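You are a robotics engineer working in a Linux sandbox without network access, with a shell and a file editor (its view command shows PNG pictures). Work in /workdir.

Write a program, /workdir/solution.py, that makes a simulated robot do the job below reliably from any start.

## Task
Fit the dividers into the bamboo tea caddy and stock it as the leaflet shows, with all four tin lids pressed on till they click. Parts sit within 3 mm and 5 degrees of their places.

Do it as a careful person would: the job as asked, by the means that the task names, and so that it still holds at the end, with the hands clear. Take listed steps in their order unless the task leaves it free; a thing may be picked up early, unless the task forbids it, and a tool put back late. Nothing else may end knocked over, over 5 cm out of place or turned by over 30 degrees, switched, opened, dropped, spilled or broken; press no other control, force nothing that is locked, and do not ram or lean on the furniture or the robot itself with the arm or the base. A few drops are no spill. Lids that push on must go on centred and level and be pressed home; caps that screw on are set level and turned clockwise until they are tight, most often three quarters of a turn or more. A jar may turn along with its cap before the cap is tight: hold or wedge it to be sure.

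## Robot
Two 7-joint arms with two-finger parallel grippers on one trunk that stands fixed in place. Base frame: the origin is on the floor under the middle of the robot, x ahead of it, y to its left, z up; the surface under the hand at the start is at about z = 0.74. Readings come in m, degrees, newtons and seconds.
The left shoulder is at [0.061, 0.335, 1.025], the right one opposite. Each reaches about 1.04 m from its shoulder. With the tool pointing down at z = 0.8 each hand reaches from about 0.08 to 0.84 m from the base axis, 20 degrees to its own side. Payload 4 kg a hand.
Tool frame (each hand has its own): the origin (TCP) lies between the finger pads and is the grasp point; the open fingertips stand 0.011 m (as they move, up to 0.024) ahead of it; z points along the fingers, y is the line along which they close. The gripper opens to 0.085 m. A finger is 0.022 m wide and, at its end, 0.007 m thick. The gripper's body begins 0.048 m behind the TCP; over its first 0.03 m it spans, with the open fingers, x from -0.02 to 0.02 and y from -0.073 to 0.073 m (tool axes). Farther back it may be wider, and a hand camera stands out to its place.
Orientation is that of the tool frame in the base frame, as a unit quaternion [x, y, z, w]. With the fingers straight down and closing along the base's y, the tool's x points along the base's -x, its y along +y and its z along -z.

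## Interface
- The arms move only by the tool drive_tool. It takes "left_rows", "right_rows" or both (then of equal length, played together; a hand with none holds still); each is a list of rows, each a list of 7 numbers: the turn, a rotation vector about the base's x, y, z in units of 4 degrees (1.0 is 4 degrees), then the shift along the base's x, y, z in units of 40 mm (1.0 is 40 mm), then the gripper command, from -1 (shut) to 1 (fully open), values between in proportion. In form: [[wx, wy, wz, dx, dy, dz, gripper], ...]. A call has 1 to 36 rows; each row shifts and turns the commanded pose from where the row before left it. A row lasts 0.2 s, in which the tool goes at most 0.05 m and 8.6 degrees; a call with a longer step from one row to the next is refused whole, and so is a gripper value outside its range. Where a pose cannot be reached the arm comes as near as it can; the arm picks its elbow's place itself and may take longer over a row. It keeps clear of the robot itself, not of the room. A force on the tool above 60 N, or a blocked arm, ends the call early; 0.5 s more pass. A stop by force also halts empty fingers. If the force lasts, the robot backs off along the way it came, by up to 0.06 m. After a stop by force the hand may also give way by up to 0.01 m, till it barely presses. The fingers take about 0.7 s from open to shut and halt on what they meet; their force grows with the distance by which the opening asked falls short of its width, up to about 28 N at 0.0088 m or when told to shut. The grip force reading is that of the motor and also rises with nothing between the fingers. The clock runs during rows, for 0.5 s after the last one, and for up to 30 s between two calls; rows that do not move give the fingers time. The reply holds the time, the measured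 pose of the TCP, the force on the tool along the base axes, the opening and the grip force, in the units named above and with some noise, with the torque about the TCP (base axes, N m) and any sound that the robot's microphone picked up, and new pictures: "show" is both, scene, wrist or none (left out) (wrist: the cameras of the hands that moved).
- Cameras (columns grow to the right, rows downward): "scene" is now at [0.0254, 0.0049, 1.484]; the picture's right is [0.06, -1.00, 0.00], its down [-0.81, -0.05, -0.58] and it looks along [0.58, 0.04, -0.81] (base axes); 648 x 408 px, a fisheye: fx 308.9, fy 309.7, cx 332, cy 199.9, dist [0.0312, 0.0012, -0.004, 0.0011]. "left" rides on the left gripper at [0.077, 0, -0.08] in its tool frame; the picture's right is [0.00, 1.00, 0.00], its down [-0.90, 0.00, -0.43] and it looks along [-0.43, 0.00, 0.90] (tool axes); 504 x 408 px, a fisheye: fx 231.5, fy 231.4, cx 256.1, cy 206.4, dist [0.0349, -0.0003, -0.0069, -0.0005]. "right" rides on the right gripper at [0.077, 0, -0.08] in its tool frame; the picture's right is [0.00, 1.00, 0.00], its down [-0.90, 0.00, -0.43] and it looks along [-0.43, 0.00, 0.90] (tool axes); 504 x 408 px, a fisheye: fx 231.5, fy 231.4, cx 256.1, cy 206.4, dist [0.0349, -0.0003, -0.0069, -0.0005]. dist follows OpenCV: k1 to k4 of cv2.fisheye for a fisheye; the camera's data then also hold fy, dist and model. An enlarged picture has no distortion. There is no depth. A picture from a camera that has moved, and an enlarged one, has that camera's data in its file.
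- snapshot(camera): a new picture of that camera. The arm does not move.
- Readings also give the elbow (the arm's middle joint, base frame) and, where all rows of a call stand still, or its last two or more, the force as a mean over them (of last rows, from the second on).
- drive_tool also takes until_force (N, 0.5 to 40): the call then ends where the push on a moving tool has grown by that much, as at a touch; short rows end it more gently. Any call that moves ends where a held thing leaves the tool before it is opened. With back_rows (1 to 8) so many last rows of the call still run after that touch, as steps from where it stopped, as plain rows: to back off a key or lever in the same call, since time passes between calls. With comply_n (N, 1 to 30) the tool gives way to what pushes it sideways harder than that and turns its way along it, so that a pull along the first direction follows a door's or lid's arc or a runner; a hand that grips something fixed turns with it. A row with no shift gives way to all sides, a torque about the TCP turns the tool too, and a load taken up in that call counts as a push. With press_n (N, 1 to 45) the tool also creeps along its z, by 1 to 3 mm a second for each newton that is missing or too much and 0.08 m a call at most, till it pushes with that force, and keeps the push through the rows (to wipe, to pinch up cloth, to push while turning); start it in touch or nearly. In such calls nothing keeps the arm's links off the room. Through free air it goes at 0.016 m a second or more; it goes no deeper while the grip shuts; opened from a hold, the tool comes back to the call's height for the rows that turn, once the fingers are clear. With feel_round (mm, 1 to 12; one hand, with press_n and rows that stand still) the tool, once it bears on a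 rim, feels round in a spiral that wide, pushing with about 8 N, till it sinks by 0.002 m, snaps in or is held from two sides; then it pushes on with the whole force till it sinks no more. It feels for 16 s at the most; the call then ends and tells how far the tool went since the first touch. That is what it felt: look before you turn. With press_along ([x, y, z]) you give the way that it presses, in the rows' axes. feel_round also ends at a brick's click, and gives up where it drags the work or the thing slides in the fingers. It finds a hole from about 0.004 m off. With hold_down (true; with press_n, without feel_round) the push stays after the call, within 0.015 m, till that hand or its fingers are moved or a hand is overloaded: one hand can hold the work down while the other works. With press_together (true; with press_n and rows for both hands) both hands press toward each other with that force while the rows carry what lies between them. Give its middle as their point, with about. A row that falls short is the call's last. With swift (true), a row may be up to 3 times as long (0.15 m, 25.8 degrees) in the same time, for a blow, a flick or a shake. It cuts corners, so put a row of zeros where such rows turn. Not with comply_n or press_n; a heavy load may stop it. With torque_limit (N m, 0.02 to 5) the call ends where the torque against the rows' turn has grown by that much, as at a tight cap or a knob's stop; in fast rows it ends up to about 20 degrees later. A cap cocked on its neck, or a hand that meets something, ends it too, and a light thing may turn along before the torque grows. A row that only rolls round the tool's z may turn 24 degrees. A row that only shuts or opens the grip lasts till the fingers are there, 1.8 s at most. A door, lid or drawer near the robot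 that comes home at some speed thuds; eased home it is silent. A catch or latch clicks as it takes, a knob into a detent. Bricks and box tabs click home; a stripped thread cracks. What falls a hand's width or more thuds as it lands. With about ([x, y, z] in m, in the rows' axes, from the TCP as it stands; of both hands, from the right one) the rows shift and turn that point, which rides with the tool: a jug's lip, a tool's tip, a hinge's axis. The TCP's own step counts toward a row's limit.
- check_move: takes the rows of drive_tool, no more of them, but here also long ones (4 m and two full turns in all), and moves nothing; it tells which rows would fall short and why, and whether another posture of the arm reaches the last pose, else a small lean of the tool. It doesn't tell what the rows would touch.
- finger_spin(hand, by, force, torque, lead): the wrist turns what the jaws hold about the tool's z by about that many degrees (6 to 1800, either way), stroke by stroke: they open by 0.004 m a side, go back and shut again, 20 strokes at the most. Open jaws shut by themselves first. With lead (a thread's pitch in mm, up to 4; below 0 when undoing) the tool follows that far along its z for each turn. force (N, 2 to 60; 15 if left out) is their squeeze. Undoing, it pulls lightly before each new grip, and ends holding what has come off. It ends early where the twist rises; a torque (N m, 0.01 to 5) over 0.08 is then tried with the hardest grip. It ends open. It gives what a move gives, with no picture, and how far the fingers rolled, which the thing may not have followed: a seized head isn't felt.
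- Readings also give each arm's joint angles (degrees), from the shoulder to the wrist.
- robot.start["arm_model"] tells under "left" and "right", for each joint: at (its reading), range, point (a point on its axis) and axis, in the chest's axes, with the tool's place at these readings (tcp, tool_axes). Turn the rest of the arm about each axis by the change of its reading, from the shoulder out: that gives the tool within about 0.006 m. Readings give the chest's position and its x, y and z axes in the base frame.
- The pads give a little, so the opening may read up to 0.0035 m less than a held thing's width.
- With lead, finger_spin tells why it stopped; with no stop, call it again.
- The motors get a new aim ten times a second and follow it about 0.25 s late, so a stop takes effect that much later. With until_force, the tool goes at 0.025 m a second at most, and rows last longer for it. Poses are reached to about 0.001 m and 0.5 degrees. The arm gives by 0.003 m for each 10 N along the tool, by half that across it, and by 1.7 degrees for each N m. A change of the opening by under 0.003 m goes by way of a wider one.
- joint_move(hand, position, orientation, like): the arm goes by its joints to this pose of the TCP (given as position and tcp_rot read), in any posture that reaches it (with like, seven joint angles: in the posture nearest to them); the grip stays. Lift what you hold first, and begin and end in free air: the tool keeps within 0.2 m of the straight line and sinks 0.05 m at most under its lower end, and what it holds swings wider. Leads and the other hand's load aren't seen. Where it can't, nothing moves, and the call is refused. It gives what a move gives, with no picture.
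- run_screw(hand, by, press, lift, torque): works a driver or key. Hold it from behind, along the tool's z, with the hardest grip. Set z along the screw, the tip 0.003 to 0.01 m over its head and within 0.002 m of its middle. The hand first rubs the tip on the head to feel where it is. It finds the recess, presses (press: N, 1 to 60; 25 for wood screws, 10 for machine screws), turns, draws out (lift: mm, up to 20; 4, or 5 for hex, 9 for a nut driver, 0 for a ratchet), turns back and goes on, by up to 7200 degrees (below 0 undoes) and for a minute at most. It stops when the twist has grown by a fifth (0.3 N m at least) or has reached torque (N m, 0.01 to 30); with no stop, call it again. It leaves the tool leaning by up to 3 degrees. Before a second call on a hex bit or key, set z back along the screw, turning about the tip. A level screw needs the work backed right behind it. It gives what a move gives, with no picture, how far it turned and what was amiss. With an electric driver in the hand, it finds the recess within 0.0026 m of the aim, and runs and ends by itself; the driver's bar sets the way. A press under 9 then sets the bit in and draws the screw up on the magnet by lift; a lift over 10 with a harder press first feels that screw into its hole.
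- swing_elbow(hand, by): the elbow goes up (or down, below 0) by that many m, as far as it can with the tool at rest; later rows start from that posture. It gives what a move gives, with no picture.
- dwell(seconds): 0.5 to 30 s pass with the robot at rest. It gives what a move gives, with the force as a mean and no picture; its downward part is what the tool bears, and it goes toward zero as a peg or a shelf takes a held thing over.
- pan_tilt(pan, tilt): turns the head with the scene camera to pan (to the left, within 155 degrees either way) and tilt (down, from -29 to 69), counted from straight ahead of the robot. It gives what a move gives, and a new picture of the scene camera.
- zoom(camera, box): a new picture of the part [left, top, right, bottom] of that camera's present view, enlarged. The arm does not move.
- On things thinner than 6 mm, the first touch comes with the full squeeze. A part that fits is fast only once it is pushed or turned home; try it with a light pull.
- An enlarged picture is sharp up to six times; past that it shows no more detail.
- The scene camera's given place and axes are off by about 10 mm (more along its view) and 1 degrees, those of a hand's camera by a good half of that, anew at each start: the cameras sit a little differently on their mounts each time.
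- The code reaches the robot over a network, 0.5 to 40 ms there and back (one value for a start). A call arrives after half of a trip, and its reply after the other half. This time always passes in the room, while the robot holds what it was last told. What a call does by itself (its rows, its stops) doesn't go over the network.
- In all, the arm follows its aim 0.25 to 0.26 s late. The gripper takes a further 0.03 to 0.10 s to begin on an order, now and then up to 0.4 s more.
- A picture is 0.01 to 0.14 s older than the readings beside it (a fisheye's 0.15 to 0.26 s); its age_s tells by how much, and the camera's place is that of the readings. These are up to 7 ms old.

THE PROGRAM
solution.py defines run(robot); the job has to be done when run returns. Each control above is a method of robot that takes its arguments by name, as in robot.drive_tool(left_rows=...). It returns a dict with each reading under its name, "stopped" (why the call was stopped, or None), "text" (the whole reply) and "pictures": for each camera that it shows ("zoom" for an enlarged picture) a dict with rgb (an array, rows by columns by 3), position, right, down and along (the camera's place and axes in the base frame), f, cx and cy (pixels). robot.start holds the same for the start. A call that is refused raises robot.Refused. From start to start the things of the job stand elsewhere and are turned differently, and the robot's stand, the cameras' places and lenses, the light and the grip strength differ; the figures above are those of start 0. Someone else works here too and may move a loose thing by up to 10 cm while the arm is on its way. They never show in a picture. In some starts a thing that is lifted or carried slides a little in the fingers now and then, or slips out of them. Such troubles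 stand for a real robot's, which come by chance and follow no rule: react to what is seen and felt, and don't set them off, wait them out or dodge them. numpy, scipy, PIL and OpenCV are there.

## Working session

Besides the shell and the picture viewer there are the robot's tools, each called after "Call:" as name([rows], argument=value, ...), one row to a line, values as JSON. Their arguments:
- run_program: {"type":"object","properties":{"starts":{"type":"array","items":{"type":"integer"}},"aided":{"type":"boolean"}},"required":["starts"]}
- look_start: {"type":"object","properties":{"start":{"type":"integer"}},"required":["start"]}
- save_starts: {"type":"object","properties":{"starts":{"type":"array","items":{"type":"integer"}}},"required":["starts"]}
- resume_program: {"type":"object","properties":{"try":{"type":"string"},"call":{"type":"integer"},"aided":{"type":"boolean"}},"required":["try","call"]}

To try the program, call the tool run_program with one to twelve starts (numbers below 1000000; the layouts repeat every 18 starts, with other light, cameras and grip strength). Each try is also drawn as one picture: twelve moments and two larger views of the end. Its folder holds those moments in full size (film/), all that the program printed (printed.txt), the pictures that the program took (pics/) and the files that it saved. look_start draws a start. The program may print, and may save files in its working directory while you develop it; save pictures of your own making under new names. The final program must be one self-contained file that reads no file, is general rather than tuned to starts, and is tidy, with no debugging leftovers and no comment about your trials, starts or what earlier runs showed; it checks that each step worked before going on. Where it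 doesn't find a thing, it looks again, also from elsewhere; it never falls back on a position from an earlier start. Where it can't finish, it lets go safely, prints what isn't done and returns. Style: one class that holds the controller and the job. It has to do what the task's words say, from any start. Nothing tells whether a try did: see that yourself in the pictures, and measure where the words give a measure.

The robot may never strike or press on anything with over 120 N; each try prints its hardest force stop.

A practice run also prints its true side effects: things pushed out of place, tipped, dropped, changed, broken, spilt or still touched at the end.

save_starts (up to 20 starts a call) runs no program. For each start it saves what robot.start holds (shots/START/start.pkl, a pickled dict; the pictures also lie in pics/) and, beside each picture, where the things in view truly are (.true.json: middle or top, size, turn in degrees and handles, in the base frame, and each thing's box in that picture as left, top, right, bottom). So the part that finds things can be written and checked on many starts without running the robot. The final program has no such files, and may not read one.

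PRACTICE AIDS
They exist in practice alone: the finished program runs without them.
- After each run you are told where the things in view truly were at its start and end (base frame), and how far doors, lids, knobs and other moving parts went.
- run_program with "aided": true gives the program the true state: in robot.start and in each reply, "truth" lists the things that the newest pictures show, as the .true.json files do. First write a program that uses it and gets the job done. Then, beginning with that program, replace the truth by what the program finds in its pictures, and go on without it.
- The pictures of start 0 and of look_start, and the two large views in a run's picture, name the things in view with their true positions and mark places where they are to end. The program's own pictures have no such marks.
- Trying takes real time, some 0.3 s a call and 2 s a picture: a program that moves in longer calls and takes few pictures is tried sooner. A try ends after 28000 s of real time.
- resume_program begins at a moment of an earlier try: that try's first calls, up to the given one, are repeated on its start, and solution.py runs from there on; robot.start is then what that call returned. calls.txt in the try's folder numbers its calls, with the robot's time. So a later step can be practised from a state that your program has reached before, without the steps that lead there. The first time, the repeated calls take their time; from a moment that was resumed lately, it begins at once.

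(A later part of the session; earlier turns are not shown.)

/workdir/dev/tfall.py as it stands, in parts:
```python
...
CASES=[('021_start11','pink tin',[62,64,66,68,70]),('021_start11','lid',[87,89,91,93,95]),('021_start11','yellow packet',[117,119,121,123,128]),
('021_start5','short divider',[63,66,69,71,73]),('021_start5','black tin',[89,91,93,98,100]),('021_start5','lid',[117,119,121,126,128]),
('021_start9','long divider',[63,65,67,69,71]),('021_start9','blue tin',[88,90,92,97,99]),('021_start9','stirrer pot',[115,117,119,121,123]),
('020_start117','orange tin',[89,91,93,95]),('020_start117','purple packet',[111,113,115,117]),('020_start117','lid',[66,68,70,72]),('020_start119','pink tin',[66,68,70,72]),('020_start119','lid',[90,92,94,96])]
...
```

Call:
run_program(starts=[328,329,330,332,335,336], aided=true)

```text
start 328: the program ran to its end; ended at 1613 s after 705 calls; force stops 0; side effects: tea mint on the floor; picture: runs/039_start328/film.png
truly, at the start (base frame, m): bamboo tea caddy middle [0.647, 0.073, 0.762], turned -92.0 degrees; long divider middle [0.601, 0.517, 0.766], turned 7.0 degrees; short divider middle [0.606, 0.48, 0.766], turned -83.0 degrees; short divider middle [0.611, 0.442, 0.766], turned -83.0 degrees; short divider middle [0.616, 0.404, 0.766], turned -83.0 degrees; black coffee tin middle [0.577, -0.349, 0.775], turned -91.0 degrees; blue sugar tin middle [0.579, -0.183, 0.775], turned -91.0 degrees; orange cocoa tin middle [0.631, -0.274, 0.775], turned -79.0 degrees; pink whitener tin middle [0.499, -0.07, 0.771], turned 2.0 degrees; red tea packet middle [0.939, -0.294, 0.797], turned 70.0 degrees; green tea packet middle [0.603, -0.445, 0.797], turned 2.0 degrees; yellow tea packet middle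 [0.666, 0.359, 0.801], turned -159.0 degrees; purple tea packet middle [0.788, -0.491, 0.797], turned -123.0 degrees; stirrer pot middle [0.776, 0.155, 0.789], turned -125.0 degrees; tin lid middle [0.501, -0.464, 0.752], turned -82.0 degrees; tin lid middle [0.485, -0.218, 0.755], turned 25.0 degrees
truly, at the end (base frame, m): bamboo tea caddy middle [0.647, 0.072, 0.762], turned -92.0 degrees; long divider middle [0.648, 0.101, 0.77], turned -92.0 degrees; short divider middle [0.65, 0.169, 0.77], turned -92.0 degrees; short divider middle [0.648, 0.101, 0.77], turned -92.0 degrees; short divider middle [0.646, 0.032, 0.77], turned -92.0 degrees; black coffee tin middle [0.616, 0.205, 0.779], turned -4.0 degrees; blue sugar tin middle [0.614, 0.135, 0.779], turned 152.0 degrees; orange cocoa tin middle [0.612, 0.068, 0.779], turned -5.0 degrees; pink whitener tin middle [0.61, -0.001, 0.779], turned 68.0 degrees; red tea packet middle [0.687, 0.203, 0.805], turned 89.0 degrees; green tea packet middle [0.828, -1.068, 0.028], turned 159.0 degrees; yellow tea packet middle [0.681, 0.065, 0.805], turned 178.0 degrees; purple tea packet middle [0.679, -0.004, 0.805], turned -2.0 degrees; stirrer pot middle [0.641, -0.072, 0.797], turned 83.0 degrees; tin lid middle [0.61, -0.001, 0.816], turned -28.0 degrees; tin lid middle [0.612, 0.068, 0.816], turned 54.0 degrees
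Trying again: DEV drop of long divider.
Trying again: DEV drop of blue tin.
Trying again: DEV drop of lid.
Trying again: DEV drop of green packet.
FAILED green packet
Trying again: DEV drop of stirrer pot.

start 329: the program ran to its end; ended at 1808 s after 811 calls; force stops 0; side effects: none; picture: runs/039_start329/film.png
truly, at the start (base frame, m): bamboo tea caddy middle [0.531, -0.005, 0.762], turned -2.0 degrees; long divider middle [0.518, 0.451, 0.766], turned 1.0 degrees; short divider middle [0.519, 0.413, 0.766], turned -89.0 degrees; short divider middle [0.52, 0.375, 0.766], turned -89.0 degrees; short divider middle [0.521, 0.337, 0.766], turned -89.0 degrees; black coffee tin middle [0.385, -0.137, 0.771], turned -16.0 degrees; blue sugar tin middle [0.676, -0.148, 0.771], turned -6.0 degrees; orange cocoa tin middle [0.573, -0.139, 0.771], turned 76.0 degrees; pink whitener tin middle [0.409, -0.388, 0.775], turned 40.0 degrees; red tea packet middle [0.509, -0.354, 0.801], turned -9.0 degrees; green tea packet middle [0.749, -0.306, 0.797], turned -139.0 degrees; yellow tea packet middle [0.599, 0.269, 0.801], turned -160.0 degrees; purple tea packet middle [0.621, -0.266, 0.801], turned 85.0 degrees; stirrer pot middle [0.797, 0.312, 0.789], turned -165.0 degrees; tin lid middle [0.604, -0.489, 0.752], turned 72.0 degrees; tin lid middle [0.408, -0.237, 0.755], turned -90.0 degrees
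truly, at the end (base frame, m): bamboo tea caddy middle [0.532, -0.005, 0.762], turned -2.0 degrees; long divider middle [0.503, -0.005, 0.77], turned -2.0 degrees; short divider middle [0.572, -0.007, 0.77], turned 178.0 degrees; short divider middle [0.434, -0.003, 0.77], turned 178.0 degrees; short divider middle [0.503, -0.005, 0.77], turned 178.0 degrees; black coffee tin middle [0.399, -0.036, 0.779], turned -128.0 degrees; blue sugar tin middle [0.467, -0.037, 0.779], turned -24.0 degrees; orange cocoa tin middle [0.536, -0.04, 0.779], turned 58.0 degrees; pink whitener tin middle [0.606, -0.042, 0.779], turned 67.0 degrees; red tea packet middle [0.401, 0.033, 0.805], turned 88.0 degrees; green tea packet middle [0.47, 0.029, 0.805], turned 178.0 degrees; yellow tea packet middle [0.58, 0.314, 0.782], turned 8.0 degrees; purple tea packet middle [0.621, -0.266, 0.801], turned 85.0 degrees; stirrer pot middle [0.797, 0.312, 0.789], turned -165.0 degrees; tin lid middle [0.606, -0.042, 0.816], turned 0.0 degrees; tin lid middle [0.536, -0.04, 0.816], turned -47.0 degrees
Trying again: DEV drop of short divider.
Trying again: DEV drop of black tin.
Trying again: the black tin does not go in.
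Trying again: the fingers missed the black tin.
Trying again: DEV drop of lid.
Trying again: DEV drop of yellow packet.
Trying again: the fingers missed the yellow packet.
Trying again: the yellow packet could not be gripped.
Trying again: the fingers missed the yellow packet.
Trying again: the fingers missed the yellow packet.
Trying again: the yellow packet could not be gripped.
Trying again: the fingers missed the yellow packet.
Trying again: the fingers missed the yellow packet.
Trying again: the yellow packet could not be gripped.
Trying again: the fingers missed the yellow packet.
Trying again: the fingers missed the yellow packet.
Trying again: the yellow packet could not be gripped.
Trying again: the fingers missed the yellow packet.
Trying again: the fingers missed the yellow packet.
Trying again: the yellow packet could not be gripped.
Trying again: the fingers missed the yellow packet.
FAILED yellow packet
Stopped: 16 tries failed. Not done: yellow packet, purple packet, stirrer pot, the last check

start 330: the program ran to its end; ended at 1600 s after 689 calls; force stops 0; side effects: none; picture: runs/039_start330/film.png
truly, at the start (base frame, m): bamboo tea caddy middle [0.501, 0.108, 0.762], turned 123.0 degrees; long divider middle [0.525, 0.538, 0.766], turned 0.0 degrees; short divider middle [0.525, 0.5, 0.766], turned -90.0 degrees; short divider middle [0.525, 0.462, 0.766], turned -90.0 degrees; short divider middle [0.525, 0.424, 0.766], turned -90.0 degrees; black coffee tin middle [0.572, -0.416, 0.771], turned -101.0 degrees; blue sugar tin middle [0.536, -0.176, 0.775], turned -82.0 degrees; orange cocoa tin middle [0.506, -0.285, 0.775], turned 164.0 degrees; pink whitener tin middle [0.408, -0.303, 0.775], turned -90.0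 degrees; red tea packet middle [0.637, -0.177, 0.801], turned -107.0 degrees; green tea packet middle [0.719, -0.426, 0.797], turned -89.0 degrees; yellow tea packet middle [0.641, 0.435, 0.801], turned -180.0 degrees; purple tea packet middle [0.804, -0.321, 0.797], turned 149.0 degrees; stirrer pot middle [0.507, 0.35, 0.793], turned -124.0 degrees; tin lid middle [0.408, -0.22, 0.755], turned -90.0 degrees; tin lid middle [0.408, -0.137, 0.755], turned -90.0 degrees
truly, at the end (base frame, m): bamboo tea caddy middle [0.502, 0.108, 0.762], turned 123.0 degrees; long divider middle [0.518, 0.084, 0.77], turned -57.0 degrees; short divider middle [0.555, 0.026, 0.77], turned -57.0 degrees; short divider middle [0.481, 0.143, 0.77], turned 123.0 degrees; short divider middle [0.518, 0.084, 0.77], turned -57.0 degrees; black coffee tin middle [0.602, 0.016, 0.779], turned -53.0 degrees; blue sugar tin middle [0.566, 0.073, 0.779], turned 10.0 degrees; orange cocoa tin middle [0.528, 0.131, 0.779], turned 154.0 degrees; pink whitener tin middle [0.491, 0.19, 0.779], turned 17.0 degrees; red tea packet middle [0.544, -0.022, 0.805], turned 122.0 degrees; green tea packet middle [0.507, 0.037, 0.805], turned 32.0 degrees; yellow tea packet middle [0.47, 0.094, 0.805], turned 122.0 degrees; purple tea packet middle [0.433, 0.153, 0.805], turned -58.0 degrees; stirrer pot middle [0.624, 0.155, 0.76], turned -83.0 degrees; tin lid middle [0.602, 0.016, 0.816], turned -58.0 degrees; tin lid middle [0.491, 0.19, 0.816], turned 140.0 degrees
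Trying again: DEV drop of short divider.
Trying again: DEV drop of orange tin.
Trying again: DEV drop of lid.
Trying again: DEV drop of red packet.
Trying again: DEV drop of stirrer pot.
FAILED stirrer pot

start 332: the program ran to its end; ended at 3187 s after 929 calls; force stops 0; side effects: none; picture: runs/039_start332/film.png
truly, at the start (base frame, m): bamboo tea caddy middle [0.622, 0.108, 0.762], turned -86.0 degrees; long divider middle [0.57, 0.55, 0.766], turned -1.0 degrees; short divider middle [0.57, 0.512, 0.766], turned -91.0 degrees; short divider middle [0.569, 0.474, 0.766], turned -91.0 degrees; short divider middle [0.568, 0.436, 0.766], turned -91.0 degrees; black coffee tin middle [0.579, -0.164, 0.775], turned -122.0 degrees; blue sugar tin middle [0.541, -0.409, 0.771], turned -55.0 degrees; orange cocoa tin middle [0.463, -0.13, 0.775], turned 0.0 degrees; pink whitener tin middle [0.538, -0.311, 0.775], turned -3.0 degrees; red tea packet middle [0.422, -0.027, 0.797], turned 171.0 degrees; green tea packet middle [0.627, -0.291, 0.801], turned 35.0 degrees; yellow tea packet middle [0.685, 0.367, 0.801], turned -91.0 degrees; purple tea packet middle [0.676, -0.16, 0.801], turned -145.0 degrees; stirrer pot middle [0.53, 0.357, 0.793], turned -37.0 degrees; tin lid middle [0.458, -0.22, 0.755], turned -90.0 degrees; tin lid middle [0.454, 0.072, 0.752], turned -75.0 degrees
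truly, at the end (base frame, m): bamboo tea caddy middle [0.623, 0.108, 0.762], turned -86.0 degrees; long divider middle [0.621, 0.137, 0.77], turned -86.0 degrees; short divider middle [0.617, 0.205, 0.77], turned -86.0 degrees; short divider middle [0.622, 0.137, 0.77], turned -86.0 degrees; short divider middle [0.516, 0.251, 0.776], turned -176.0 degrees; black coffee tin middle [0.579, -0.164, 0.775], turned -122.0 degrees; blue sugar tin middle [0.541, -0.409, 0.771], turned -55.0 degrees; orange cocoa tin middle [0.463, -0.13, 0.775], turned 0.0 degrees; pink whitener tin middle [0.538, -0.311, 0.775], turned -3.0 degrees; red tea packet middle [0.422, -0.027, 0.797], turned 171.0 degrees; green tea packet middle [0.627, -0.291, 0.801], turned 35.0 degrees; yellow tea packet middle [0.685, 0.367, 0.801], turned -91.0 degrees; purple tea packet middle [0.676, -0.16, 0.801], turned -145.0 degrees; stirrer pot middle [0.53, 0.357, 0.793], turned -37.0 degrees; tin lid middle [0.458, -0.22, 0.755], turned -90.0 degrees; tin lid middle [0.454, 0.072, 0.752], turned -75.0 degrees
Trying again: DEV drop of short divider.
Trying again: the short divider could not be gripped.
Trying again: the fingers missed the short divider.
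Trying again: the short divider could not be gripped.
Trying again: the short divider could not be gripped.
Trying again: the fingers missed the short divider.
Trying again: the short divider was not in its place.
Trying again: the short divider could not be gripped.
Trying again: the fingers missed the short divider.
Trying again: the fingers missed the short divider.
Trying again: the short divider could not be gripped.
Trying again: the short divider could not be gripped.
Trying again: something has been moved.
Trying again: the short divider is no longer under the hand.
Trying again: the fingers met something beside the short divider.
Trying again: the fingers missed the short divider.
FAILED short divider
Stopped: 16 tries failed. Not done: short divider, black tin, blue tin, orange tin, pink tin, lid, lid, lid, lid, red packet, green packet, yellow packet, purple packet, stirrer pot, the last check

start 335: the program ran to its end; ended at 1501 s after 671 calls; force stops 0; side effects: none; picture: runs/039_start335/film.png
truly, at the start (base frame, m): bamboo tea caddy middle [0.502, -0.001, 0.762], turned -91.0 degrees; long divider middle [0.446, 0.446, 0.766], turned 0.0 degrees; short divider middle [0.446, 0.408, 0.766], turned -90.0 degrees; short divider middle [0.445, 0.37, 0.766], turned -90.0 degrees; short divider middle [0.445, 0.332, 0.766], turned -90.0 degrees; black coffee tin middle [0.769, -0.36, 0.771], turned 77.0 degrees; blue sugar tin middle [0.343, -0.061, 0.771], turned -46.0 degrees; orange cocoa tin middle [0.437, -0.281, 0.775], turned -113.0 degrees; pink whitener tin middle [0.674, -0.527, 0.771], turned -47.0 degrees; red tea packet middle [0.43, -0.396, 0.801], turned -7.0 degrees; green tea packet middle [0.515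, -0.387, 0.801], turned 161.0 degrees; yellow tea packet middle [0.326, 0.363, 0.801], turned -105.0 degrees; purple tea packet middle [0.557, -0.238, 0.801], turned 50.0 degrees; stirrer pot middle [0.625, 0.145, 0.789], turned 83.0 degrees; tin lid middle [0.347, -0.313, 0.755], turned 102.0 degrees; tin lid middle [0.358, -0.237, 0.755], turned -90.0 degrees
truly, at the end (base frame, m): bamboo tea caddy middle [0.502, -0.001, 0.762], turned -91.0 degrees; long divider middle [0.503, 0.028, 0.77], turned 89.0 degrees; short divider middle [0.503, 0.028, 0.77], turned -91.0 degrees; short divider middle [0.502, -0.041, 0.77], turned -91.0 degrees; short divider middle [0.505, 0.096, 0.77], turned -91.0 degrees; black coffee tin middle [0.47, 0.132, 0.779], turned 152.0 degrees; blue sugar tin middle [0.468, 0.063, 0.779], turned -18.0 degrees; orange cocoa tin middle [0.467, -0.007, 0.779], turned -39.0 degrees; pink whitener tin middle [0.464, -0.074, 0.779], turned 39.0 degrees; red tea packet middle [0.539, 0.131, 0.805], turned -1.0 degrees; green tea packet middle [0.538, 0.062, 0.805], turned -91.0 degrees; yellow tea packet middle [0.537, -0.008, 0.805], turned -91.0 degrees; purple tea packet middle [0.535, -0.075, 0.805], turned 88.0 degrees; stirrer pot middle [0.499, -0.146, 0.797], turned 8.0 degrees; tin lid middle [0.464, -0.074, 0.816], turned 117.0 degrees; tin lid middle [0.468, 0.063, 0.816], turned -91.0 degrees
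Trying again: DEV drop of long divider.
Trying again: the long divider slipped out of the fingers.
Trying again: the short divider could not be gripped.
Trying again: DEV drop of black tin.
Trying again: DEV drop of lid.
Trying again: DEV drop of red packet.

start 336: the program ran to its end; ended at 1646 s after 734 calls; force stops 0; side effects: none; picture: runs/039_start336/film.png
truly, at the start (base frame, m): bamboo tea caddy middle [0.637, 0.009, 0.762], turned -87.0 degrees; long divider middle [0.568, 0.431, 0.766], turned 1.0 degrees; short divider middle [0.569, 0.394, 0.766], turned -89.0 degrees; short divider middle [0.57, 0.356, 0.766], turned -89.0 degrees; short divider middle [0.571, 0.318, 0.766], turned -89.0 degrees; black coffee tin middle [0.545, -0.403, 0.775], turned -90.0 degrees; blue sugar tin middle [0.841, -0.324, 0.771], turned 88.0 degrees; orange cocoa tin middle [0.531, -0.263, 0.775], turned 115.0 degrees; pink whitener tin middle [0.463, -0.366, 0.775], turned -48.0 degrees; red tea packet middle [0.66, -0.262, 0.801], turned -119.0 degrees; green tea packet middle [0.695, -0.407, 0.801], turned -5.0 degrees; yellow tea packet middle [0.643, 0.26, 0.801], turned 120.0 degrees; purple tea packet middle [0.828, -0.474, 0.797], turned 16.0 degrees; stirrer pot middle [0.509, 0.031, 0.789], turned 166.0 degrees; tin lid middle [0.494, -0.521, 0.752], turned -76.0 degrees; tin lid middle [0.49, -0.143, 0.752], turned -14.0 degrees
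truly, at the end (base frame, m): bamboo tea caddy middle [0.638, 0.008, 0.762], turned -87.0 degrees; long divider middle [0.636, 0.037, 0.77], turned -87.0 degrees; short divider middle [0.64, -0.032, 0.77], turned 93.0 degrees; short divider middle [0.632, 0.105, 0.77], turned -87.0 degrees; short divider middle [0.636, 0.036, 0.77], turned -87.0 degrees; black coffee tin middle [0.598, 0.138, 0.779], turned -57.0 degrees; blue sugar tin middle [0.6, 0.07, 0.779], turned -134.0 degrees; orange cocoa tin middle [0.605, 0.001, 0.779], turned 178.0 degrees; pink whitener tin middle [0.608, -0.068, 0.779], turned 29.0 degrees; red tea packet middle [0.665, 0.142, 0.805], turned -87.0 degrees; green tea packet middle [0.669, 0.073, 0.805], turned 93.0 degrees; yellow tea packet middle [0.673, 0.004, 0.805], turned -87.0 degrees; purple tea packet middle [0.676, -0.065, 0.805], turned 93.0 degrees; stirrer pot middle [0.645, -0.137, 0.797], turned 151.0 degrees; tin lid middle [0.608, -0.068, 0.816], turned -27.0 degrees; tin lid middle [0.598, 0.138, 0.816], turned 19.0 degrees
Trying again: DEV drop of short divider.
Trying again: DEV drop of blue tin.
Trying again: DEV drop of lid.
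Trying again: the lid slipped out of the fingers.
Trying again: DEV drop of yellow packet.
Trying again: something is caught with the yellow packet.
Trying again: the yellow packet could not be gripped.
Trying again: DEV drop of stirrer pot.
```

```bash
cd /workdir; echo ---329; sed -n '/== dropped yellow/,$p' runs/039_start329/dev.txt | grep -v "^      fit\|^      search\|look #" | cut -c1-200 | head -42; echo ---330;  sed -n '/== dropped stirrer/,$p' runs/039_start330/dev.txt | grep -v "^      fit\|^      search\|look #" | cut -c1-200 | head -24
```

```text
---329
== dropped yellow packet #570 t=1193.5 real 996 cpu 166
  !! Trying again: DEV drop of yellow packet.
  LOST at [596.0 260.7 865.5 | 19.7 3.9 -3.1]
  LOST truth [('yellow tea packet', [0.593, 0.373, 0.779], -177.0, 90)]
  FOUND True yellow packet/0 [585.4 372.6 752.6 | 92.8 0.4 17.9] TRUE-err [ 0.8  0.3 -0.3] yaw -0.2 tilt 90 [573, 575, 577, 579, 581] cpu 13
  FOUND True yellow packet/0 [598.7 373.4 750.2 | 93.0 -0.4 0.5] TRUE-err [ 6.   0.2 -1.4] yaw 0.0 tilt 90 [583, 585, 587, 589, 591] cpu 13
  via left cost 1.4 lean 20 to [ 0.535  0.029  0.858 -2.491 20.     0.   ]
  pick yellow packet left cost 0.2 room 0.02 from [ 0.599  0.373  0.793 93.011  0.434  0.462] (0.2) to [ 0.535  0.029  0.858 -2.491 20.     0.   ] (0.0) 
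    closed {'left': ([0.6, 0.5, 2.7], 0.0619, [-7, 48, -4, 84, 4, 49, -92])}
  !! Trying again: the fingers missed the yellow packet.
  SLIDE [598.6 373.2 749.0 | 92.7 -0.4 0.5] [-0.018 -0.03   0.   ]
     #607 t=1297.3 drive_tool {'until_force': 3} ([0.6, 0.3723, 0.8334], [0.3, -0.1, 1.7], 0.0001) stopped in row 6 (left hand): touch 
     #608 t=1300.3 drive_tool {'press_n': 4, 'press_along': [0, 0, -1]} ([0.583, 0.3424, 0.8358], [0.9, 2.4, 6.3], 0.0001)  
  !! Trying again: the yellow packet could not be gripped.
  LOST at [598.6 373.2 749.0 | 92.7 -0.4 0.5]
  LOST truth [('yellow tea packet', [0.596, 0.346, 0.779], -177.0, 90)]
  FOUND True yellow packet/0 [599.1 345.9 748.8 | 92.9 -0.6 3.6] TRUE-err [ 4.8 -0.3 -2.9] yaw -0.1 tilt 90 [614, 616, 618, 620, 622] cpu 13
  via left cost 1.4 lean 0 to [  0.539   0.029   0.856 177.509   0.      0.   ]
  pick yellow packet left cost 0.2 room 0.02 from [  0.602   0.346   0.791 -87.105  -0.566  -3.599] (0.2) to [  0.539   0.029   0.856 177.509   0.      0.   ] (1.0) 
    closed {'left': ([1.8, 0.3, 2.7], 0.0604, [-11, 51, -18, 80, 18, 56, 76])}
  !! Trying again: the fingers missed the yellow packet.
  via left cost 1.4 lean 20 to [ 0.535  0.029  0.858 -2.491 20.     0.   ]
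  pick yellow packet left cost 0.2 room 0.02 from [ 0.601  0.345  0.792 92.771  0.559  3.601] (0.2) to [ 0.535  0.029  0.858 -2.491 20.     0.   ] (0.0) 
    closed {'left': ([0.6, -0.1, 1.8], 0.0601, [3, 49, 8, 80, -7, 55, -86])}
  !! Trying again: the fingers missed the yellow packet.
  SLIDE [600.7 346.1 749.8 | 92.6 -0.5 3.6] [-0.018 -0.03   0.   ]
     #645 t=1395.2 drive_tool {'until_force': 3} ([0.6053, 0.3445, 0.8318], [0.4, 0.6, 1.2], 0.0) stopped in row 7 (left hand): touch 
     #646 t=1398.1 drive_tool {'press_n': 4, 'press_along': [0, 0, -1]} ([0.5876, 0.3146, 0.834], [-0.2, 0.5, 3.4], 0.0)  
  !! Trying again: the yellow packet could not be gripped.
  LOST at [600.7 346.1 749.8 | 92.6 -0.5 3.6]
  LOST truth [('yellow tea packet', [0.599, 0.341, 0.778], -177.0, 90)]
  FOUND True yellow packet/0 [601.6 341.5 749.3 | 92.8 -0.6 3.8] TRUE-err [ 4.4  0.3 -1.4] yaw -0.2 tilt 90 [652, 654, 656, 658, 660] cpu 10
  via left cost 2.1 lean 0 to [  0.539   0.029   0.856 177.509   0.      0.   ]
  pick yellow packet left cost 0.6 room 0.02 from [  0.603   0.366   0.792 -87.206  -0.593  -3.769] (0.2) to [  0.539   0.029   0.856 177.509   0.      0.   ] (1.0) 
    closed {'left': ([1.4, 0.7, 2.9], 0.06, [-20, 54, -31, 78, 29, 60, 70])}
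  !! Trying again: the fingers missed the yellow packet.
  via left cost 1.8 lean 20 to [ 0.535  0.029  0.858 -2.491 20.     0.   ]
  pick yellow packet left cost 0.6 room 0.02 from [ 0.605  0.318  0.792 92.463  0.571  3.773] (0.2) to [ 0.535  0.029  0.858 -2.491 20.     0.   ] (0.0) 
    closed {'left': ([0.7, -0.3, 0.1], 0.0595, [-1, 50, -6, 78, 6, 56, -98])}
  !! Trying again: the fingers missed the yellow packet.
  SLIDE [602.8 340.3 749.9 | 92.2 -0.6 3.8] [-0.018 -0.03   0.   ]
     #685 t=1494.7 drive_tool {'until_force': 3} ([0.6082, 0.3394, 0.8312], [1.2, 0.2, 1.1], 0.0002) stopped in row 8 (left hand): touch 
---330
== dropped stirrer pot #585 t=1262.6 real 1059 cpu 174
  !! Trying again: DEV drop of stirrer pot.
  LOST at [482.6 315.0 884.4 | -18.7 -0.0 3.3]
  LOST truth [('stirrer pot', [0.617, 0.217, 0.76], 97.0, 90)]
  FOUND False stirrer pot [482.6 315.0 884.4 | -18.7 -0.0 3.3] TRUE-err [-142.4  157.4  173.4] yaw 0.0 tilt 90 [588, 593, 595, 597, 599] cpu 15
  FOUND True stirrer pot [416.7 216.5 794.2 | -0.0 -0.6 1.7] TRUE-err [-207.8   60.    83.2] yaw 0.0 tilt 90 [605, 608, 610, 612, 617, 620, 622, 624] cpu 36
  FOUND False stirrer pot [416.7 216.5 794.2 | -0.0 -0.6 1.7] TRUE-err [-207.8   60.    83.2] yaw 0.0 tilt 90 [629, 631, 633, 635, 637] cpu 12
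  FOUND True stirrer pot/0 [601.5 152.4 737.9 | 7.8 -3.2 -0.1] TRUE-err [ 1.1  0.7 -0.7] yaw 0.8 tilt 90 [639, 641, 643, 649, 652, 654, 656, 662] cpu 38
  FOUND False stirrer pot/0 [601.5 152.4 737.9 | 7.8 -3.2 -0.1] TRUE-err [ 1.1  0.7 -0.7] yaw 0.8 tilt 90 [665, 667, 669, 671, 673] cpu 11
Traceback (most recent call last):
  File "/workdir/dev/mild.py", line 7, in stock
    try: super().stock(parts,base,place)
         ~~~~~~~~~~~~~^^^^^^^^^^^^^^^^^^
  File "/workdir/dev/wrap.py", line 68, in stock
    super().stock(parts,base,place)
    ~~~~~~~~~~~~~^^^^^^^^^^^^^^^^^^
  File "/workdir/main.py", line 1542, in stock
    self.persist(attempt, 16)
    ~~~~~~~~~~~~^^^^^^^^^^^^^
  File "/workdir/main.py", line 1508, in persist
    self.recover()
    ~~~~~~~~~~~~^^
  File "/workdir/dev/wrap.py", line 83, in recover
    super().recover()
```

```bash
cd /workdir && sed -n '/== dropped short/,$p' runs/039_start332/dev.txt | grep "LOST t\|FOUND\|pick \|closed\|!!\|SLIDE\|^==" | cut -c1-230 | head -40; cat dev/tcr.py | head -30; cat dev/tfall.py; tail -12 dev/cases.py
```

```text
== dropped short divider #143 t=316.9 real 465 cpu 99
  !! Trying again: DEV drop of short divider.
  LOST truth [('short divider', [0.617, 0.205, 0.77], -86.0, 0), ('short divider', [0.622, 0.136, 0.77], -86.0, 0), ('short divider', [0.528, 0.221, 0.798], -84.0, 37)]
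  FOUND False short divider [596.4 226.8 884.6 | 1.5 4.6 1.3] TRUE-err [-18.8  21.3 136.5] yaw -2.5 tilt 0 [146, 148, 150, 152, 154] cpu 19
  FOUND True short divider/0 [929.8 -525.1 735.8 | -0.1 0.0 -1.9] TRUE-err [ 307.8 -661.   -31.7] yaw -4.1 tilt 0 [160, 163, 165, 167, 172, 175, 177, 179] cpu 49
  FOUND False short divider/0 [929.8 -525.1 735.8 | -0.1 0.0 -1.9] TRUE-err [ 307.8 -661.   -31.7] yaw -4.1 tilt 0 [181, 183, 185, 187, 189] cpu 17
  FOUND True short divider/0 [842.9 -521.9 738.5 | -0.1 0.0 0.3] TRUE-err [ 220.9 -658.   -29. ] yaw -4.1 tilt 0 [192, 194, 196, 200, 205, 207, 209, 215] cpu 56
  FOUND True short divider/0 [939.9 -522.2 736.1 | -0.2 -0.1 7.3] TRUE-err [ 317.9 -658.5  -31.5] yaw -4.2 tilt 0 [218, 220, 222, 224, 226] cpu 23
  FOUND True short divider/0 [914.8 -522.1 732.7 | -0.1 -0.9 10.6] TRUE-err [ 292.7 -658.6  -34.9] yaw -4.1 tilt 0 [229, 231, 233, 235, 237] cpu 23
  SLIDE [914.8 -522.1 732.7 | -0.1 -0.9 10.6] [-0.    -0.035  0.   ]
  !! Trying again: the short divider could not be gripped.
  LOST truth [('short divider', [0.617, 0.205, 0.77], -86.0, 0), ('short divider', [0.622, 0.136, 0.77], -86.0, 0), ('short divider', [0.528, 0.221, 0.798], -84.0, 37)]
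  FOUND False short divider/0 [914.8 -522.1 732.7 | -0.1 -0.9 10.6] TRUE-err [ 292.7 -658.6  -34.9] yaw -4.1 tilt 0 [247, 249, 251, 253, 255] cpu 25
  FOUND True short divider [601.5 199.5 774.8 | 95.8 -4.1 -3.3] TRUE-err [-16.7  -7.2  26.7] yaw 1.8 tilt 0 [258, 261, 263, 265, 270, 273, 275, 277] cpu 59
  FOUND False short divider [601.5 199.5 774.8 | 95.8 -4.1 -3.3] TRUE-err [-16.7  -7.2  26.7] yaw 1.8 tilt 0 [282, 284, 286, 288, 290] cpu 24
  FOUND True short divider/0 [985.5 -522.4 737.9 | -0.0 0.0 -0.3] TRUE-err [ 363.5 -658.3  -29.6] yaw -4.0 tilt 0 [292, 294, 296, 302, 305, 307, 309, 313] cpu 62
  FOUND True short divider/0 [952.2 -522.6 744.8 | 179.8 0.5 20.7] TRUE-err [ 330.1 -657.7  -22.8] yaw -4.2 tilt 0 [318, 320, 322, 324, 326] cpu 22
  pick short divider right cost 11.3 room 0.008 from [  1.     -0.515   0.767  22.817  46.183 -30.722] (2.9) to [ 0.575  0.064  0.795  3.871 10.     0.   ] (0.6) 
    closed {'right': ([-0.7, 1.8, 5.5], 0.0349, [-10, 85, -3, 27, 25, 16, 0])}
  !! Trying again: the fingers missed the short divider.
  SLIDE [953.6 -521.8 743.1 | 179.8 0.4 20.7] [0.    0.035 0.   ]
  !! Trying again: the short divider could not be gripped.
  LOST truth [('short divider', [0.617, 0.205, 0.77], -86.0, 0), ('short divider', [0.622, 0.136, 0.77], -86.0, 0), ('short divider', [0.528, 0.221, 0.798], -84.0, 37)]
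  FOUND False short divider/0 [953.6 -521.8 743.1 | 179.8 0.4 20.7] TRUE-err [ 331.6 -656.9  -24.6] yaw -4.2 tilt 0 [345, 347, 349, 351, 353] cpu 19
  FOUND True short divider/0 [843.8 -524.6 735.8 | -0.3 -0.1 -1.3] TRUE-err [ 221.8 -660.6  -31.7] yaw -4.3 tilt 0 [356, 359, 361, 363, 368, 371, 373, 375] cpu 49
  FOUND False short divider/0 [843.8 -524.6 735.8 | -0.3 -0.1 -1.3] TRUE-err [ 221.8 -660.6  -31.7] yaw -4.3 tilt 0 [377, 379, 381, 383, 385] cpu 18
  FOUND True short divider/0 [932.6 -522.4 738.2 | 179.7 -0.5 0.2] TRUE-err [ 310.6 -658.4  -29.3] yaw -4.3 tilt 0 [388, 390, 392, 396, 401, 403, 405, 411] cpu 47
  FOUND True short divider/0 [925.0 -522.2 732.6 | -0.1 -1.0 10.0] TRUE-err [ 303.  -658.6  -35. ] yaw -4.1 tilt 0 [414, 416, 418, 420, 422] cpu 21
  SLIDE [925.0 -522.2 732.6 | -0.1 -1.0 10.0] [-0.    -0.035  0.   ]
  !! Trying again: the short divider could not be gripped.
  LOST truth [('short divider', [0.617, 0.205, 0.77], -86.0, 0), ('short divider', [0.622, 0.136, 0.77], -86.0, 0), ('short divider', [0.528, 0.221, 0.798], -84.0, 37)]
  FOUND False short divider/0 [925.0 -522.2 732.6 | -0.1 -1.0 10.0] TRUE-err [ 303.  -658.6  -35. ] yaw -4.1 tilt 0 [432, 434, 436, 438, 440] cpu 20
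  FOUND True short divider/0 [930.9 -524.7 736.3 | 0.0 -0.2 -1.6] TRUE-err [ 308.9 -660.6  -31.2] yaw -4.0 tilt 0 [443, 446, 448, 450, 455, 458, 460, 462] cpu 56
  FOUND False short divider/0 [930.9 -524.7 736.3 | 0.0 -0.2 -1.6] TRUE-err [ 308.9 -660.6  -31.2] yaw -4.0 tilt 0 [464, 466, 468, 470, 472] cpu 20
  FOUND True short divider/0 [927.1 -522.3 738.2 | 179.8 -0.3 -0.2] TRUE-err [ 305.1 -658.3  -29.3] yaw -4.2 tilt 0 [477, 479, 481, 485, 490, 492, 494, 498] cpu 53
  FOUND True short divider/0 [950.0 -523.9 745.6 | 179.7 0.2 10.1] TRUE-err [ 328.  -659.5  -22. ] yaw -4.3 tilt 0 [501, 503, 505, 507, 509] cpu 21
  pick short divider right cost 4.1 room 0.008 from [  0.898  -0.519   0.77    5.459  29.663 -11.648] (0.6) to [0.602 0.066 0.794 3.871 0.    0.   ] (0.0) 
    closed {'right': ([0.4, 0.2, 0.8], 0.0342, [-16, 73, -13, 39, 23, 38, 3])}
  !! Trying again: the fingers missed the short divider.
  pick short divider right cost 6.0 room 0.008 from [  0.895  -0.518   0.773   5.706  29.619 -11.644] (2.5) to [0.602 0.066 0.794 3.871 0.    0.   ] (0.0) 
"""tcr.py run:call:name[:scale] ... crops round the true place"""
from tfall import *
ims=[]
for a in sys.argv[1:]:
    run,n,name,*k=a.split(':'); k=float(k[0]) if k else 2; v,D=load(run,int(n))
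    T=[u for u in D.truth if name in u['name']]; eye=v.F[:3,3]+v.F[:3,2]*(v.F[2,3]-.76)/-v.F[2,2]
    u=min(T,key=lambda u:np.linalg.norm(u['centre']-eye)-u['tilt']/100)
    im=draw(v,[],k); H,W=im.shape[:2]; p=np.clip((project(v,np.array(u['centre']))*k).astype(int),250,[W-250,H-250]); ims.append(im[p[1]-250:p[1]+250,p[0]-250:p[0]+250])
sheet(ims,4)
from show import *
import main as M, time, re, glob
from tplan import J
CASES=[('021_start11','pink tin',[62,64,66,68,70]),('021_start11','lid',[87,89,91,93,95]),('021_start11','yellow packet',[117,119,121,123,128]),
('021_start5','short divider',[63,66,69,71,73]),('021_start5','black tin',[89,91,93,98,100]),('021_start5','lid',[117,119,121,126,128]),
('021_start9','long divider',[63,65,67,69,71]),('021_start9','blue tin',[88,90,92,97,99]),('021_start9','stirrer pot',[115,117,119,121,123]),
('020_start117','orange tin',[89,91,93,95]),('020_start117','purple packet',[111,113,115,117]),('020_start117','lid',[66,68,70,72]),('020_start119','pink tin',[66,68,70,72]),('020_start119','lid',[90,92,94,96])]
exec(open('/workdir/dev/cases.py').read())
def case(i):
    run,name,ns=CASES[i]; L=[load(run,n) for n in ns]; V=[v for v,_ in L]; D=L[0][1]
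    j=J(NS(start={})); j.things=D.things; j.table=D.table; j.caddy=j.things[0]
    mid=np.mean([v.F[:2,3] for v in V],0)
    t=max([t for t in j.things if t.name==name],key=lambda t:tilt_of(t.F)-np.linalg.norm(t.F[:2,3]-mid))
    T=[u for _,d in L for u in d.truth if name.split()[0] in u['name'] and name.split()[-1] in u['name']]
    u=min(T,key=lambda u:np.linalg.norm(u['centre'][:2]-t.F[:2,3])) if T else None
    return j,t,V,u
def kn(k): return next(n for n,x in ALL.items() if x is k)
def fs(F):
    e=Rotation.from_matrix(F[:3,:3]).as_euler('ZYX',degrees=True); return f"[{F[0,3]*1e3:.0f} {F[1,3]*1e3:.0f} {F[2,3]*1e3:.0f} | {e[0]:.0f} {e[1]:.0f} {e[2]:.0f}]"
if __name__=='__main__':
    ims=[]; _fit=M.fit; _ag=M.agreement; rec=[]; last={}
    def fit(w,F,*a,**k): r=_fit(w,F,*a,**k); last.update(r=r,w=w); return r
    def ag(c,F,*a):
        x=_ag(c,F,*a); r=last['r']; n=next(n for n,k in ALL.items() if k.wire is last['w']); sh=sum(t.share for t in r.tracks)
        if c is ALL[n].cues: rec.append((r.quality*x*min(sh/3,1),r.quality,x,round(sh,1),n,F))
        return x
    M.fit=fit; M.agreement=ag
    for i in map(int,sys.argv[1].split(',')) if len(sys.argv)>1 else range(len(CASES)):
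        j,t,V,u=case(i); rec.clear(); t0=time.time(); F0=t.F
        ok=j.locate_fallen(t,V,around(t.F,.35),.28)
        mid=apply(t.F@getattr(t.kind,'rest',np.eye(4)),[0,0,t.kind.upright.height/2])
        print(i,CASES[i][:2],ok,kn(t.kind),fs(t.F),'err',u and (((mid-u['centre'])*1e3).round(0),u['yaw'],u['tilt']),f'{time.time()-t0:.0f}s {len(rec)}')
        shown=[]; k=t.kind
        if ok and k.turn==360: print('      flip',[(round(_fit(k.wire,G,V,[1]*6,j.solids(t)).quality,2),round(_ag(k.marks,G,V,j.solids(t)),2)) for G in (t.F,t.F@HALF_TURN)])
        for m,q,a,n,k,F in sorted(rec,key=lambda r:-r[0]):
            if all(k!=k2 or np.linalg.norm((F-G)[:3,3])>.006 for k2,G in shown) and len(shown)<2: shown.append((k,F)); print(f'      {m:.2f} q{q:.2f} a{a:.2f} n{n} {k} {fs(F)}')
        c=t.F[:3,3] if ok or u is None else np.array(u['centre'])
        for v in V[2:3]:
            im=draw(v,[(t.kind.wire,t.F,(0,255,255))] if ok else [],2); p=np.clip((project(v,c)*2).astype(int),150,[858,666]); ims.append(im[p[1]-150:p[1]+150,p[0]-150:p[0]+150])
    sheet(ims,6)

CASES+=[('025_start225','blue tin',[224,226,228,233,235]),('025_start217','stirrer pot',[680,685,687,689,691]),('025_start217','stirrer pot',[721,723,725,727,729]),('025_start231','black tin',[226,228,230,232,234]),
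('025_start223','long divider',[66,68,70,72,74]),('025_start226','long divider',[68,70,72,74,76]),('025_start229','short divider',[119,121,123,125,127]),('025_start217','short divider',[161,163,165,167,169]),('025_start231','yellow packet',[147,149,151,153,155]),
('025_start225','long divider',[67,69,71,73,75]),('025_start226','pink tin',[382,384,386,388,390]),('024_start210','black tin',[190,192,194,196,198])]
CASES+=[('031_start300','long divider',[67,69,71,73,75]),('031_start303','purple packet',[667,669,671,673,675]),('031_start304','red packet',[541,543,545,547,549]),('031_start305','blue tin',[267,269,271,273,275])]
```

```bash
cd /workdir/dev && python tcr.py 039_start329:577:yellow 039_start329:587:yellow 039_start332:146:short 039_start332:150:short 039_start330:595:pot 039_start330:665:pot 039_start330:669:pot 039_start330:673:pot; cat ../runs/039_start332/dev.txt | grep "LOST t\|FOUND\|pick \|closed\|!!\|SLIDE\|^==" | tail -32 | cut -c1-200 | grep -v "LOST t"
```

```text
  !! Trying again: the fingers missed the short divider.
  pick short divider right cost 7.0 room 0.008 from [  0.877  -0.515   0.77    9.169  28.802 -18.58 ] (2.6) to [0.602 0.066 0.794 3.871 0.    0.   ] (0.0) 
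    closed {'right': ([0.9, -1.6, 1.6], 0.0332, [-11, 70, -5, 48, 25, 31, -3])}
  !! Trying again: the fingers missed the short divider.
  SLIDE [945.7 -522.0 745.7 | -0.0 -0.1 -16.2] [0.    0.035 0.   ]
  !! Trying again: the short divider could not be gripped.
  FOUND False short divider/0 [945.7 -522.0 745.7 | -0.0 -0.1 -16.2] TRUE-err [ 323.7 -657.3  -21.9] yaw -4.0 tilt 0 [728, 730, 732, 734, 736] cpu 19
  FOUND True short divider/0 [911.8 -524.9 735.9 | 179.9 -0.1 1.7] TRUE-err [ 289.8 -660.8  -31.6] yaw -4.1 tilt 0 [739, 742, 744, 746, 751, 754, 756, 758] cpu 46
  FOUND False short divider/0 [911.8 -524.9 735.9 | 179.9 -0.1 1.7] TRUE-err [ 289.8 -660.8  -31.6] yaw -4.1 tilt 0 [760, 762, 764, 766, 768] cpu 19
  FOUND True short divider/0 [929.7 -522.0 738.8 | 179.7 -0.3 0.1] TRUE-err [ 307.7 -658.   -28.7] yaw -4.3 tilt 0 [771, 773, 775, 779, 784, 786, 788, 794] cpu 54
  FOUND True short divider/0 [990.6 -537.3 759.5 | -0.4 0.7 69.4] TRUE-err [ 368.6 -675.6   -9.7] yaw -4.4 tilt 0 [797, 799, 801, 803, 805] cpu 22
  SLIDE [990.6 -537.3 759.5 | -0.4 0.7 69.4] [-0.018 -0.03   0.   ]
  !! Trying again: the short divider could not be gripped.
  FOUND False short divider/0 [990.6 -537.3 759.5 | -0.4 0.7 69.4] TRUE-err [ 368.6 -675.6   -9.7] yaw -4.4 tilt 0 [810, 812, 814, 816, 818] cpu 25
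  FOUND True short divider/0 [844.9 -524.9 735.4 | -0.1 -0.4 -1.4] TRUE-err [ 222.9 -660.8  -32.1] yaw -4.1 tilt 0 [821, 824, 826, 828, 833, 836, 838, 840] cpu 56
  FOUND False short divider/0 [844.9 -524.9 735.4 | -0.1 -0.4 -1.4] TRUE-err [ 222.9 -660.8  -32.1] yaw -4.1 tilt 0 [842, 844, 846, 848, 850] cpu 23
  FOUND True short divider/0 [556.1 62.6 755.3 | 93.7 -0.2 -44.7] TRUE-err [-67.7 -73.6 -12.9] yaw -0.3 tilt 0 [853, 855, 857, 861, 866, 868, 870, 876] cpu 54
  FOUND True short divider [544.5 222.8 782.7 | 8.9 -35.0 -2.2] TRUE-err [3.9 0.7 2.7] yaw 2.9 tilt 37 [879, 881, 883, 885, 887] cpu 24
  FOUND True short divider [587.2 215.2 785.5 | 174.9 -11.9 0.0] TRUE-err [-25.3   9.9  37. ] yaw -9.1 tilt 0 [889, 891, 893, 895, 897] cpu 23
  pick short divider left cost 0.4 room 0.02 from [  0.573   0.217   0.836  -5.101 -11.928  -0.032] (0.0) to [0.602 0.066 0.794 3.871 0.    0.   ] (0.0) 
  !! Trying again: something has been moved.
  pick short divider left cost 1.9 room 0.02 from [ 0.493  0.226  0.789 32.449  0.     0.   ] (0.0) to [0.578 0.065 0.794 3.871 0.    0.   ] (0.4) 
  !! Trying again: the short divider is no longer under the hand.
  pick short divider left cost 2.8 room 0.02 from [   0.492    0.227    0.789 -149.273    0.       0.   ] (0.8) to [0.673 0.071 0.794 3.871 0.    0.   ] (0.5) 
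    closed {'left': ([-0.5, -0.7, 1.3], 0.025, [-11, 46, -39, 103, 39, 46, 96])}
  !! Trying again: the fingers met something beside the short divider.
  pick short divider right cost 3.3 room 0.02 from [ 0.497  0.217  0.792 36.343 20.     0.   ] (0.0) to [ 0.572  0.064  0.796  3.871 20.     0.   ] (0.9) 
    closed {'right': ([-2.0, 0.3, 6.5], 0.0001, [40, 60, -30, 67, 48, 46, -49])}
  !! Trying again: the fingers missed the short divider.
  !! Stopped: 16 tries failed. Not done: short divider, black tin, blue tin, orange tin, pink tin, lid, lid, lid, lid, red packet, green packet, yellow packet, purple packet, stirrer pot, the last che
```

View /workdir/tmp/a.png

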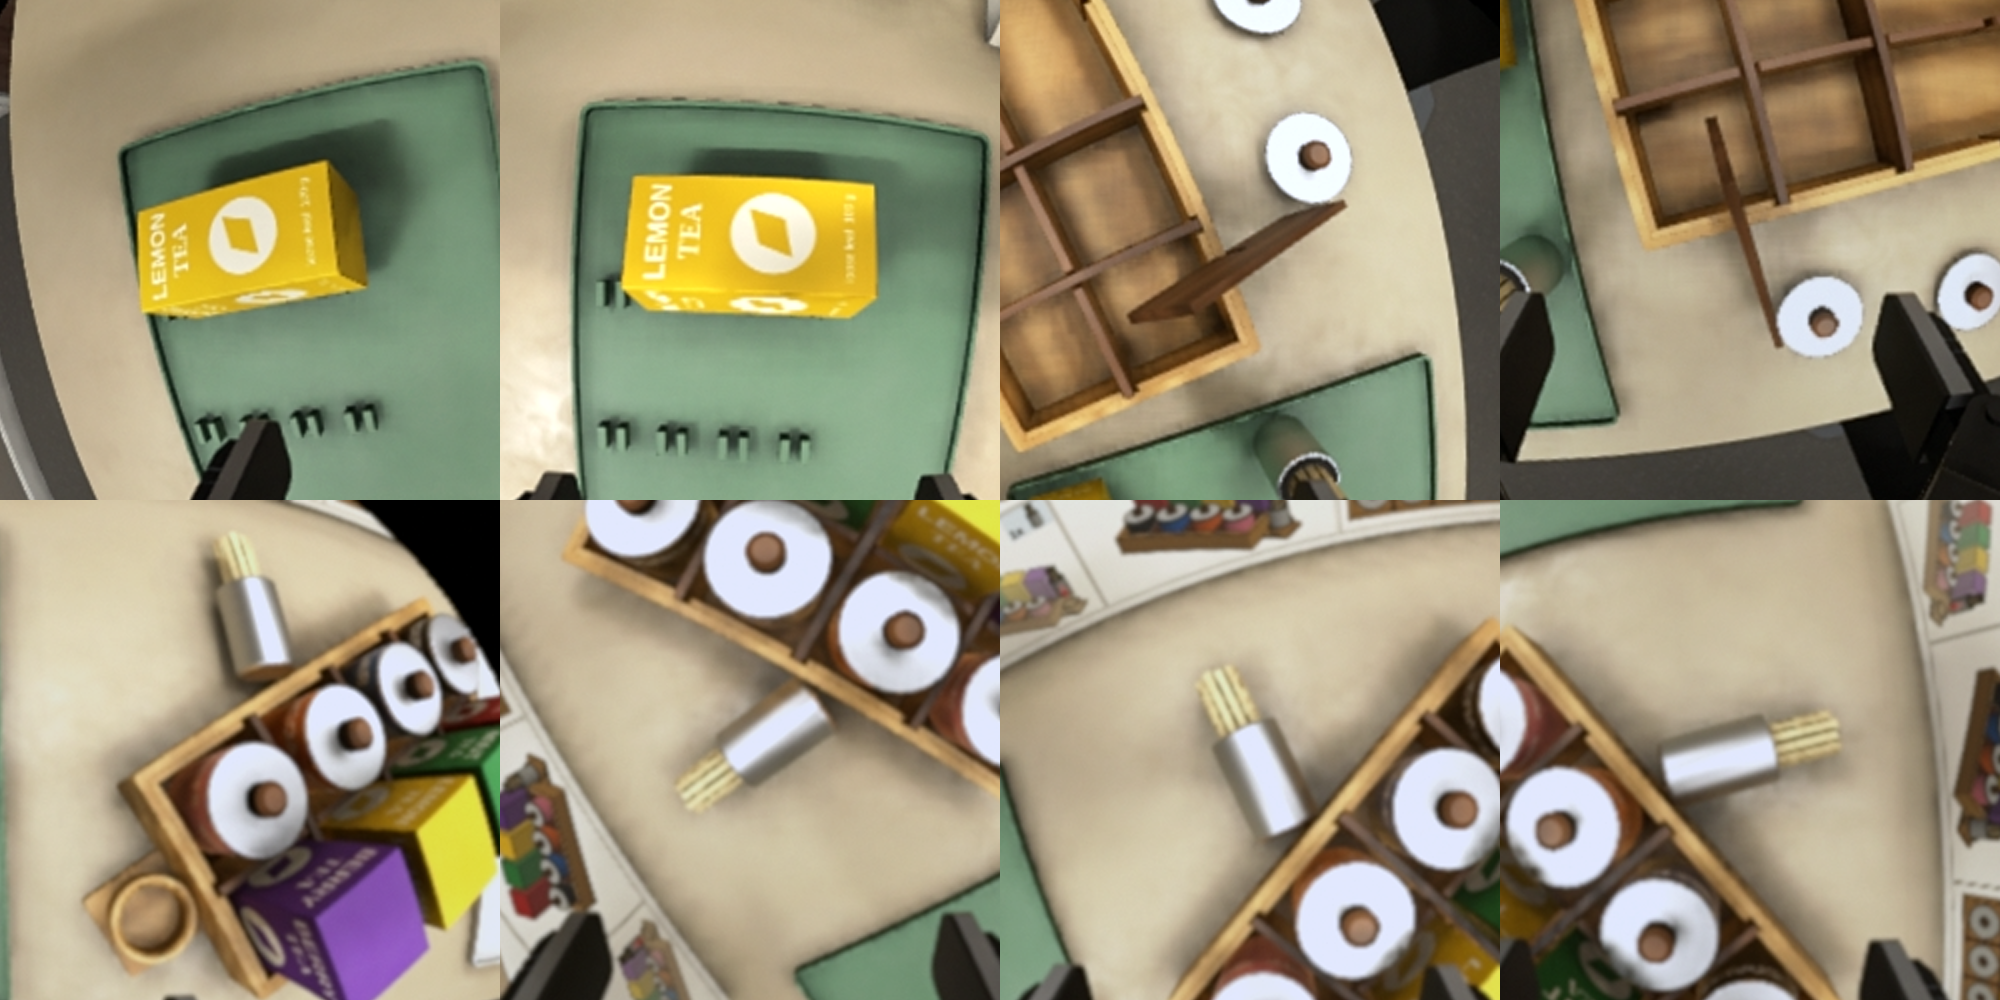

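```bash
cd /workdir/dev && cat >> cases.py <<'E'
CASES+=[('039_start329','yellow packet',[583,585,587,589,591]),('039_start329','yellow packet',[614,616,618,620,622]),('039_start330','stirrer pot',[588,593,595,597,599]),('039_start330','stirrer pot',[665,667,669,671,673]),('039_start332','short divider',[146,148,150,152,154]),('039_start332','short divider',[218,220,222,224,226])]
E
python tfall.py 30,31,32,33,34,35
```

```text
30 ('039_start329', 'yellow packet') True yellow packet/0 [599 373 750 | 93 -0 0] err (array([ 6.,  0., -1.]), -177.0, 90) 13s 32
      flip [(np.float64(0.54), np.float64(0.92)), (np.float64(0.54), np.float64(0.34))]
      0.54 q0.54 a0.99 n5.0 yellow packet/0 [599 373 750 | 93 -0 0]
      0.24 q0.37 a0.65 n5.0 yellow packet/0 [598 400 745 | -88 -2 -1]
31 ('039_start329', 'yellow packet') True yellow packet/0 [599 346 749 | 93 -1 4] err (array([ 5., -0., -3.]), -177.0, 90) 12s 32
      flip [(np.float64(0.56), np.float64(1.0)), (np.float64(0.56), np.float64(0.33))]
      0.58 q0.58 a1.00 n5.0 yellow packet/0 [599 346 749 | 93 -1 4]
      0.34 q0.44 a0.76 n5.0 yellow packet/0 [601 323 751 | -87 -4 -3]
32 ('039_start330', 'stirrer pot') False stirrer pot [483 315 884 | -19 -0 3] err (array([-142.,  157.,  173.]), -83.0, 90) 14s 32
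      0.37 q0.47 a0.97 n2.4 stirrer pot/0 [610 158 734 | -167 -3 -0]
      0.09 q0.55 a0.98 n0.5 stirrer pot [726 35 786 | -0 -5 0]
33 ('039_start330', 'stirrer pot') False stirrer pot/0 [601 152 738 | 8 -3 -0] err (array([ 1.,  1., -1.]), -83.0, 90) 14s 32
      0.45 q0.58 a0.96 n2.5 stirrer pot/0 [610 153 736 | -173 -3 -0]
      0.09 q0.30 a0.50 n1.8 stirrer pot [324 -49 748 | -2 -43 1]
34 ('039_start332', 'short divider') True short divider/0 [633 -30 798 | -178 2 -40] err (array([  16., -237.,   29.]), -86.0, 0) 22s 32
      flip [(np.float64(0.82), 0.5), (np.float64(0.83), 0.5)]
      0.33 q0.81 a0.50 n2.4 short divider/0 [633 -30 798 | -178 2 -40]
      0.25 q0.33 a0.90 n2.5 short divider [526 245 735 | 25 -4 2]
35 ('039_start332', 'short divider') True short divider/0 [940 -522 736 | -0 -0 7] err (array([ 318., -658.,  -31.]), -86.0, 0) 22s 32
      flip [(np.float64(0.43), 0.5), (np.float64(0.41), 0.5)]
      0.28 q0.43 a0.65 n4.8 short divider/0 [940 -522 736 | -0 -0 7]
      0.28 q0.42 a0.66 n4.9 short divider/0 [920 -522 736 | 180 0 -7]
```

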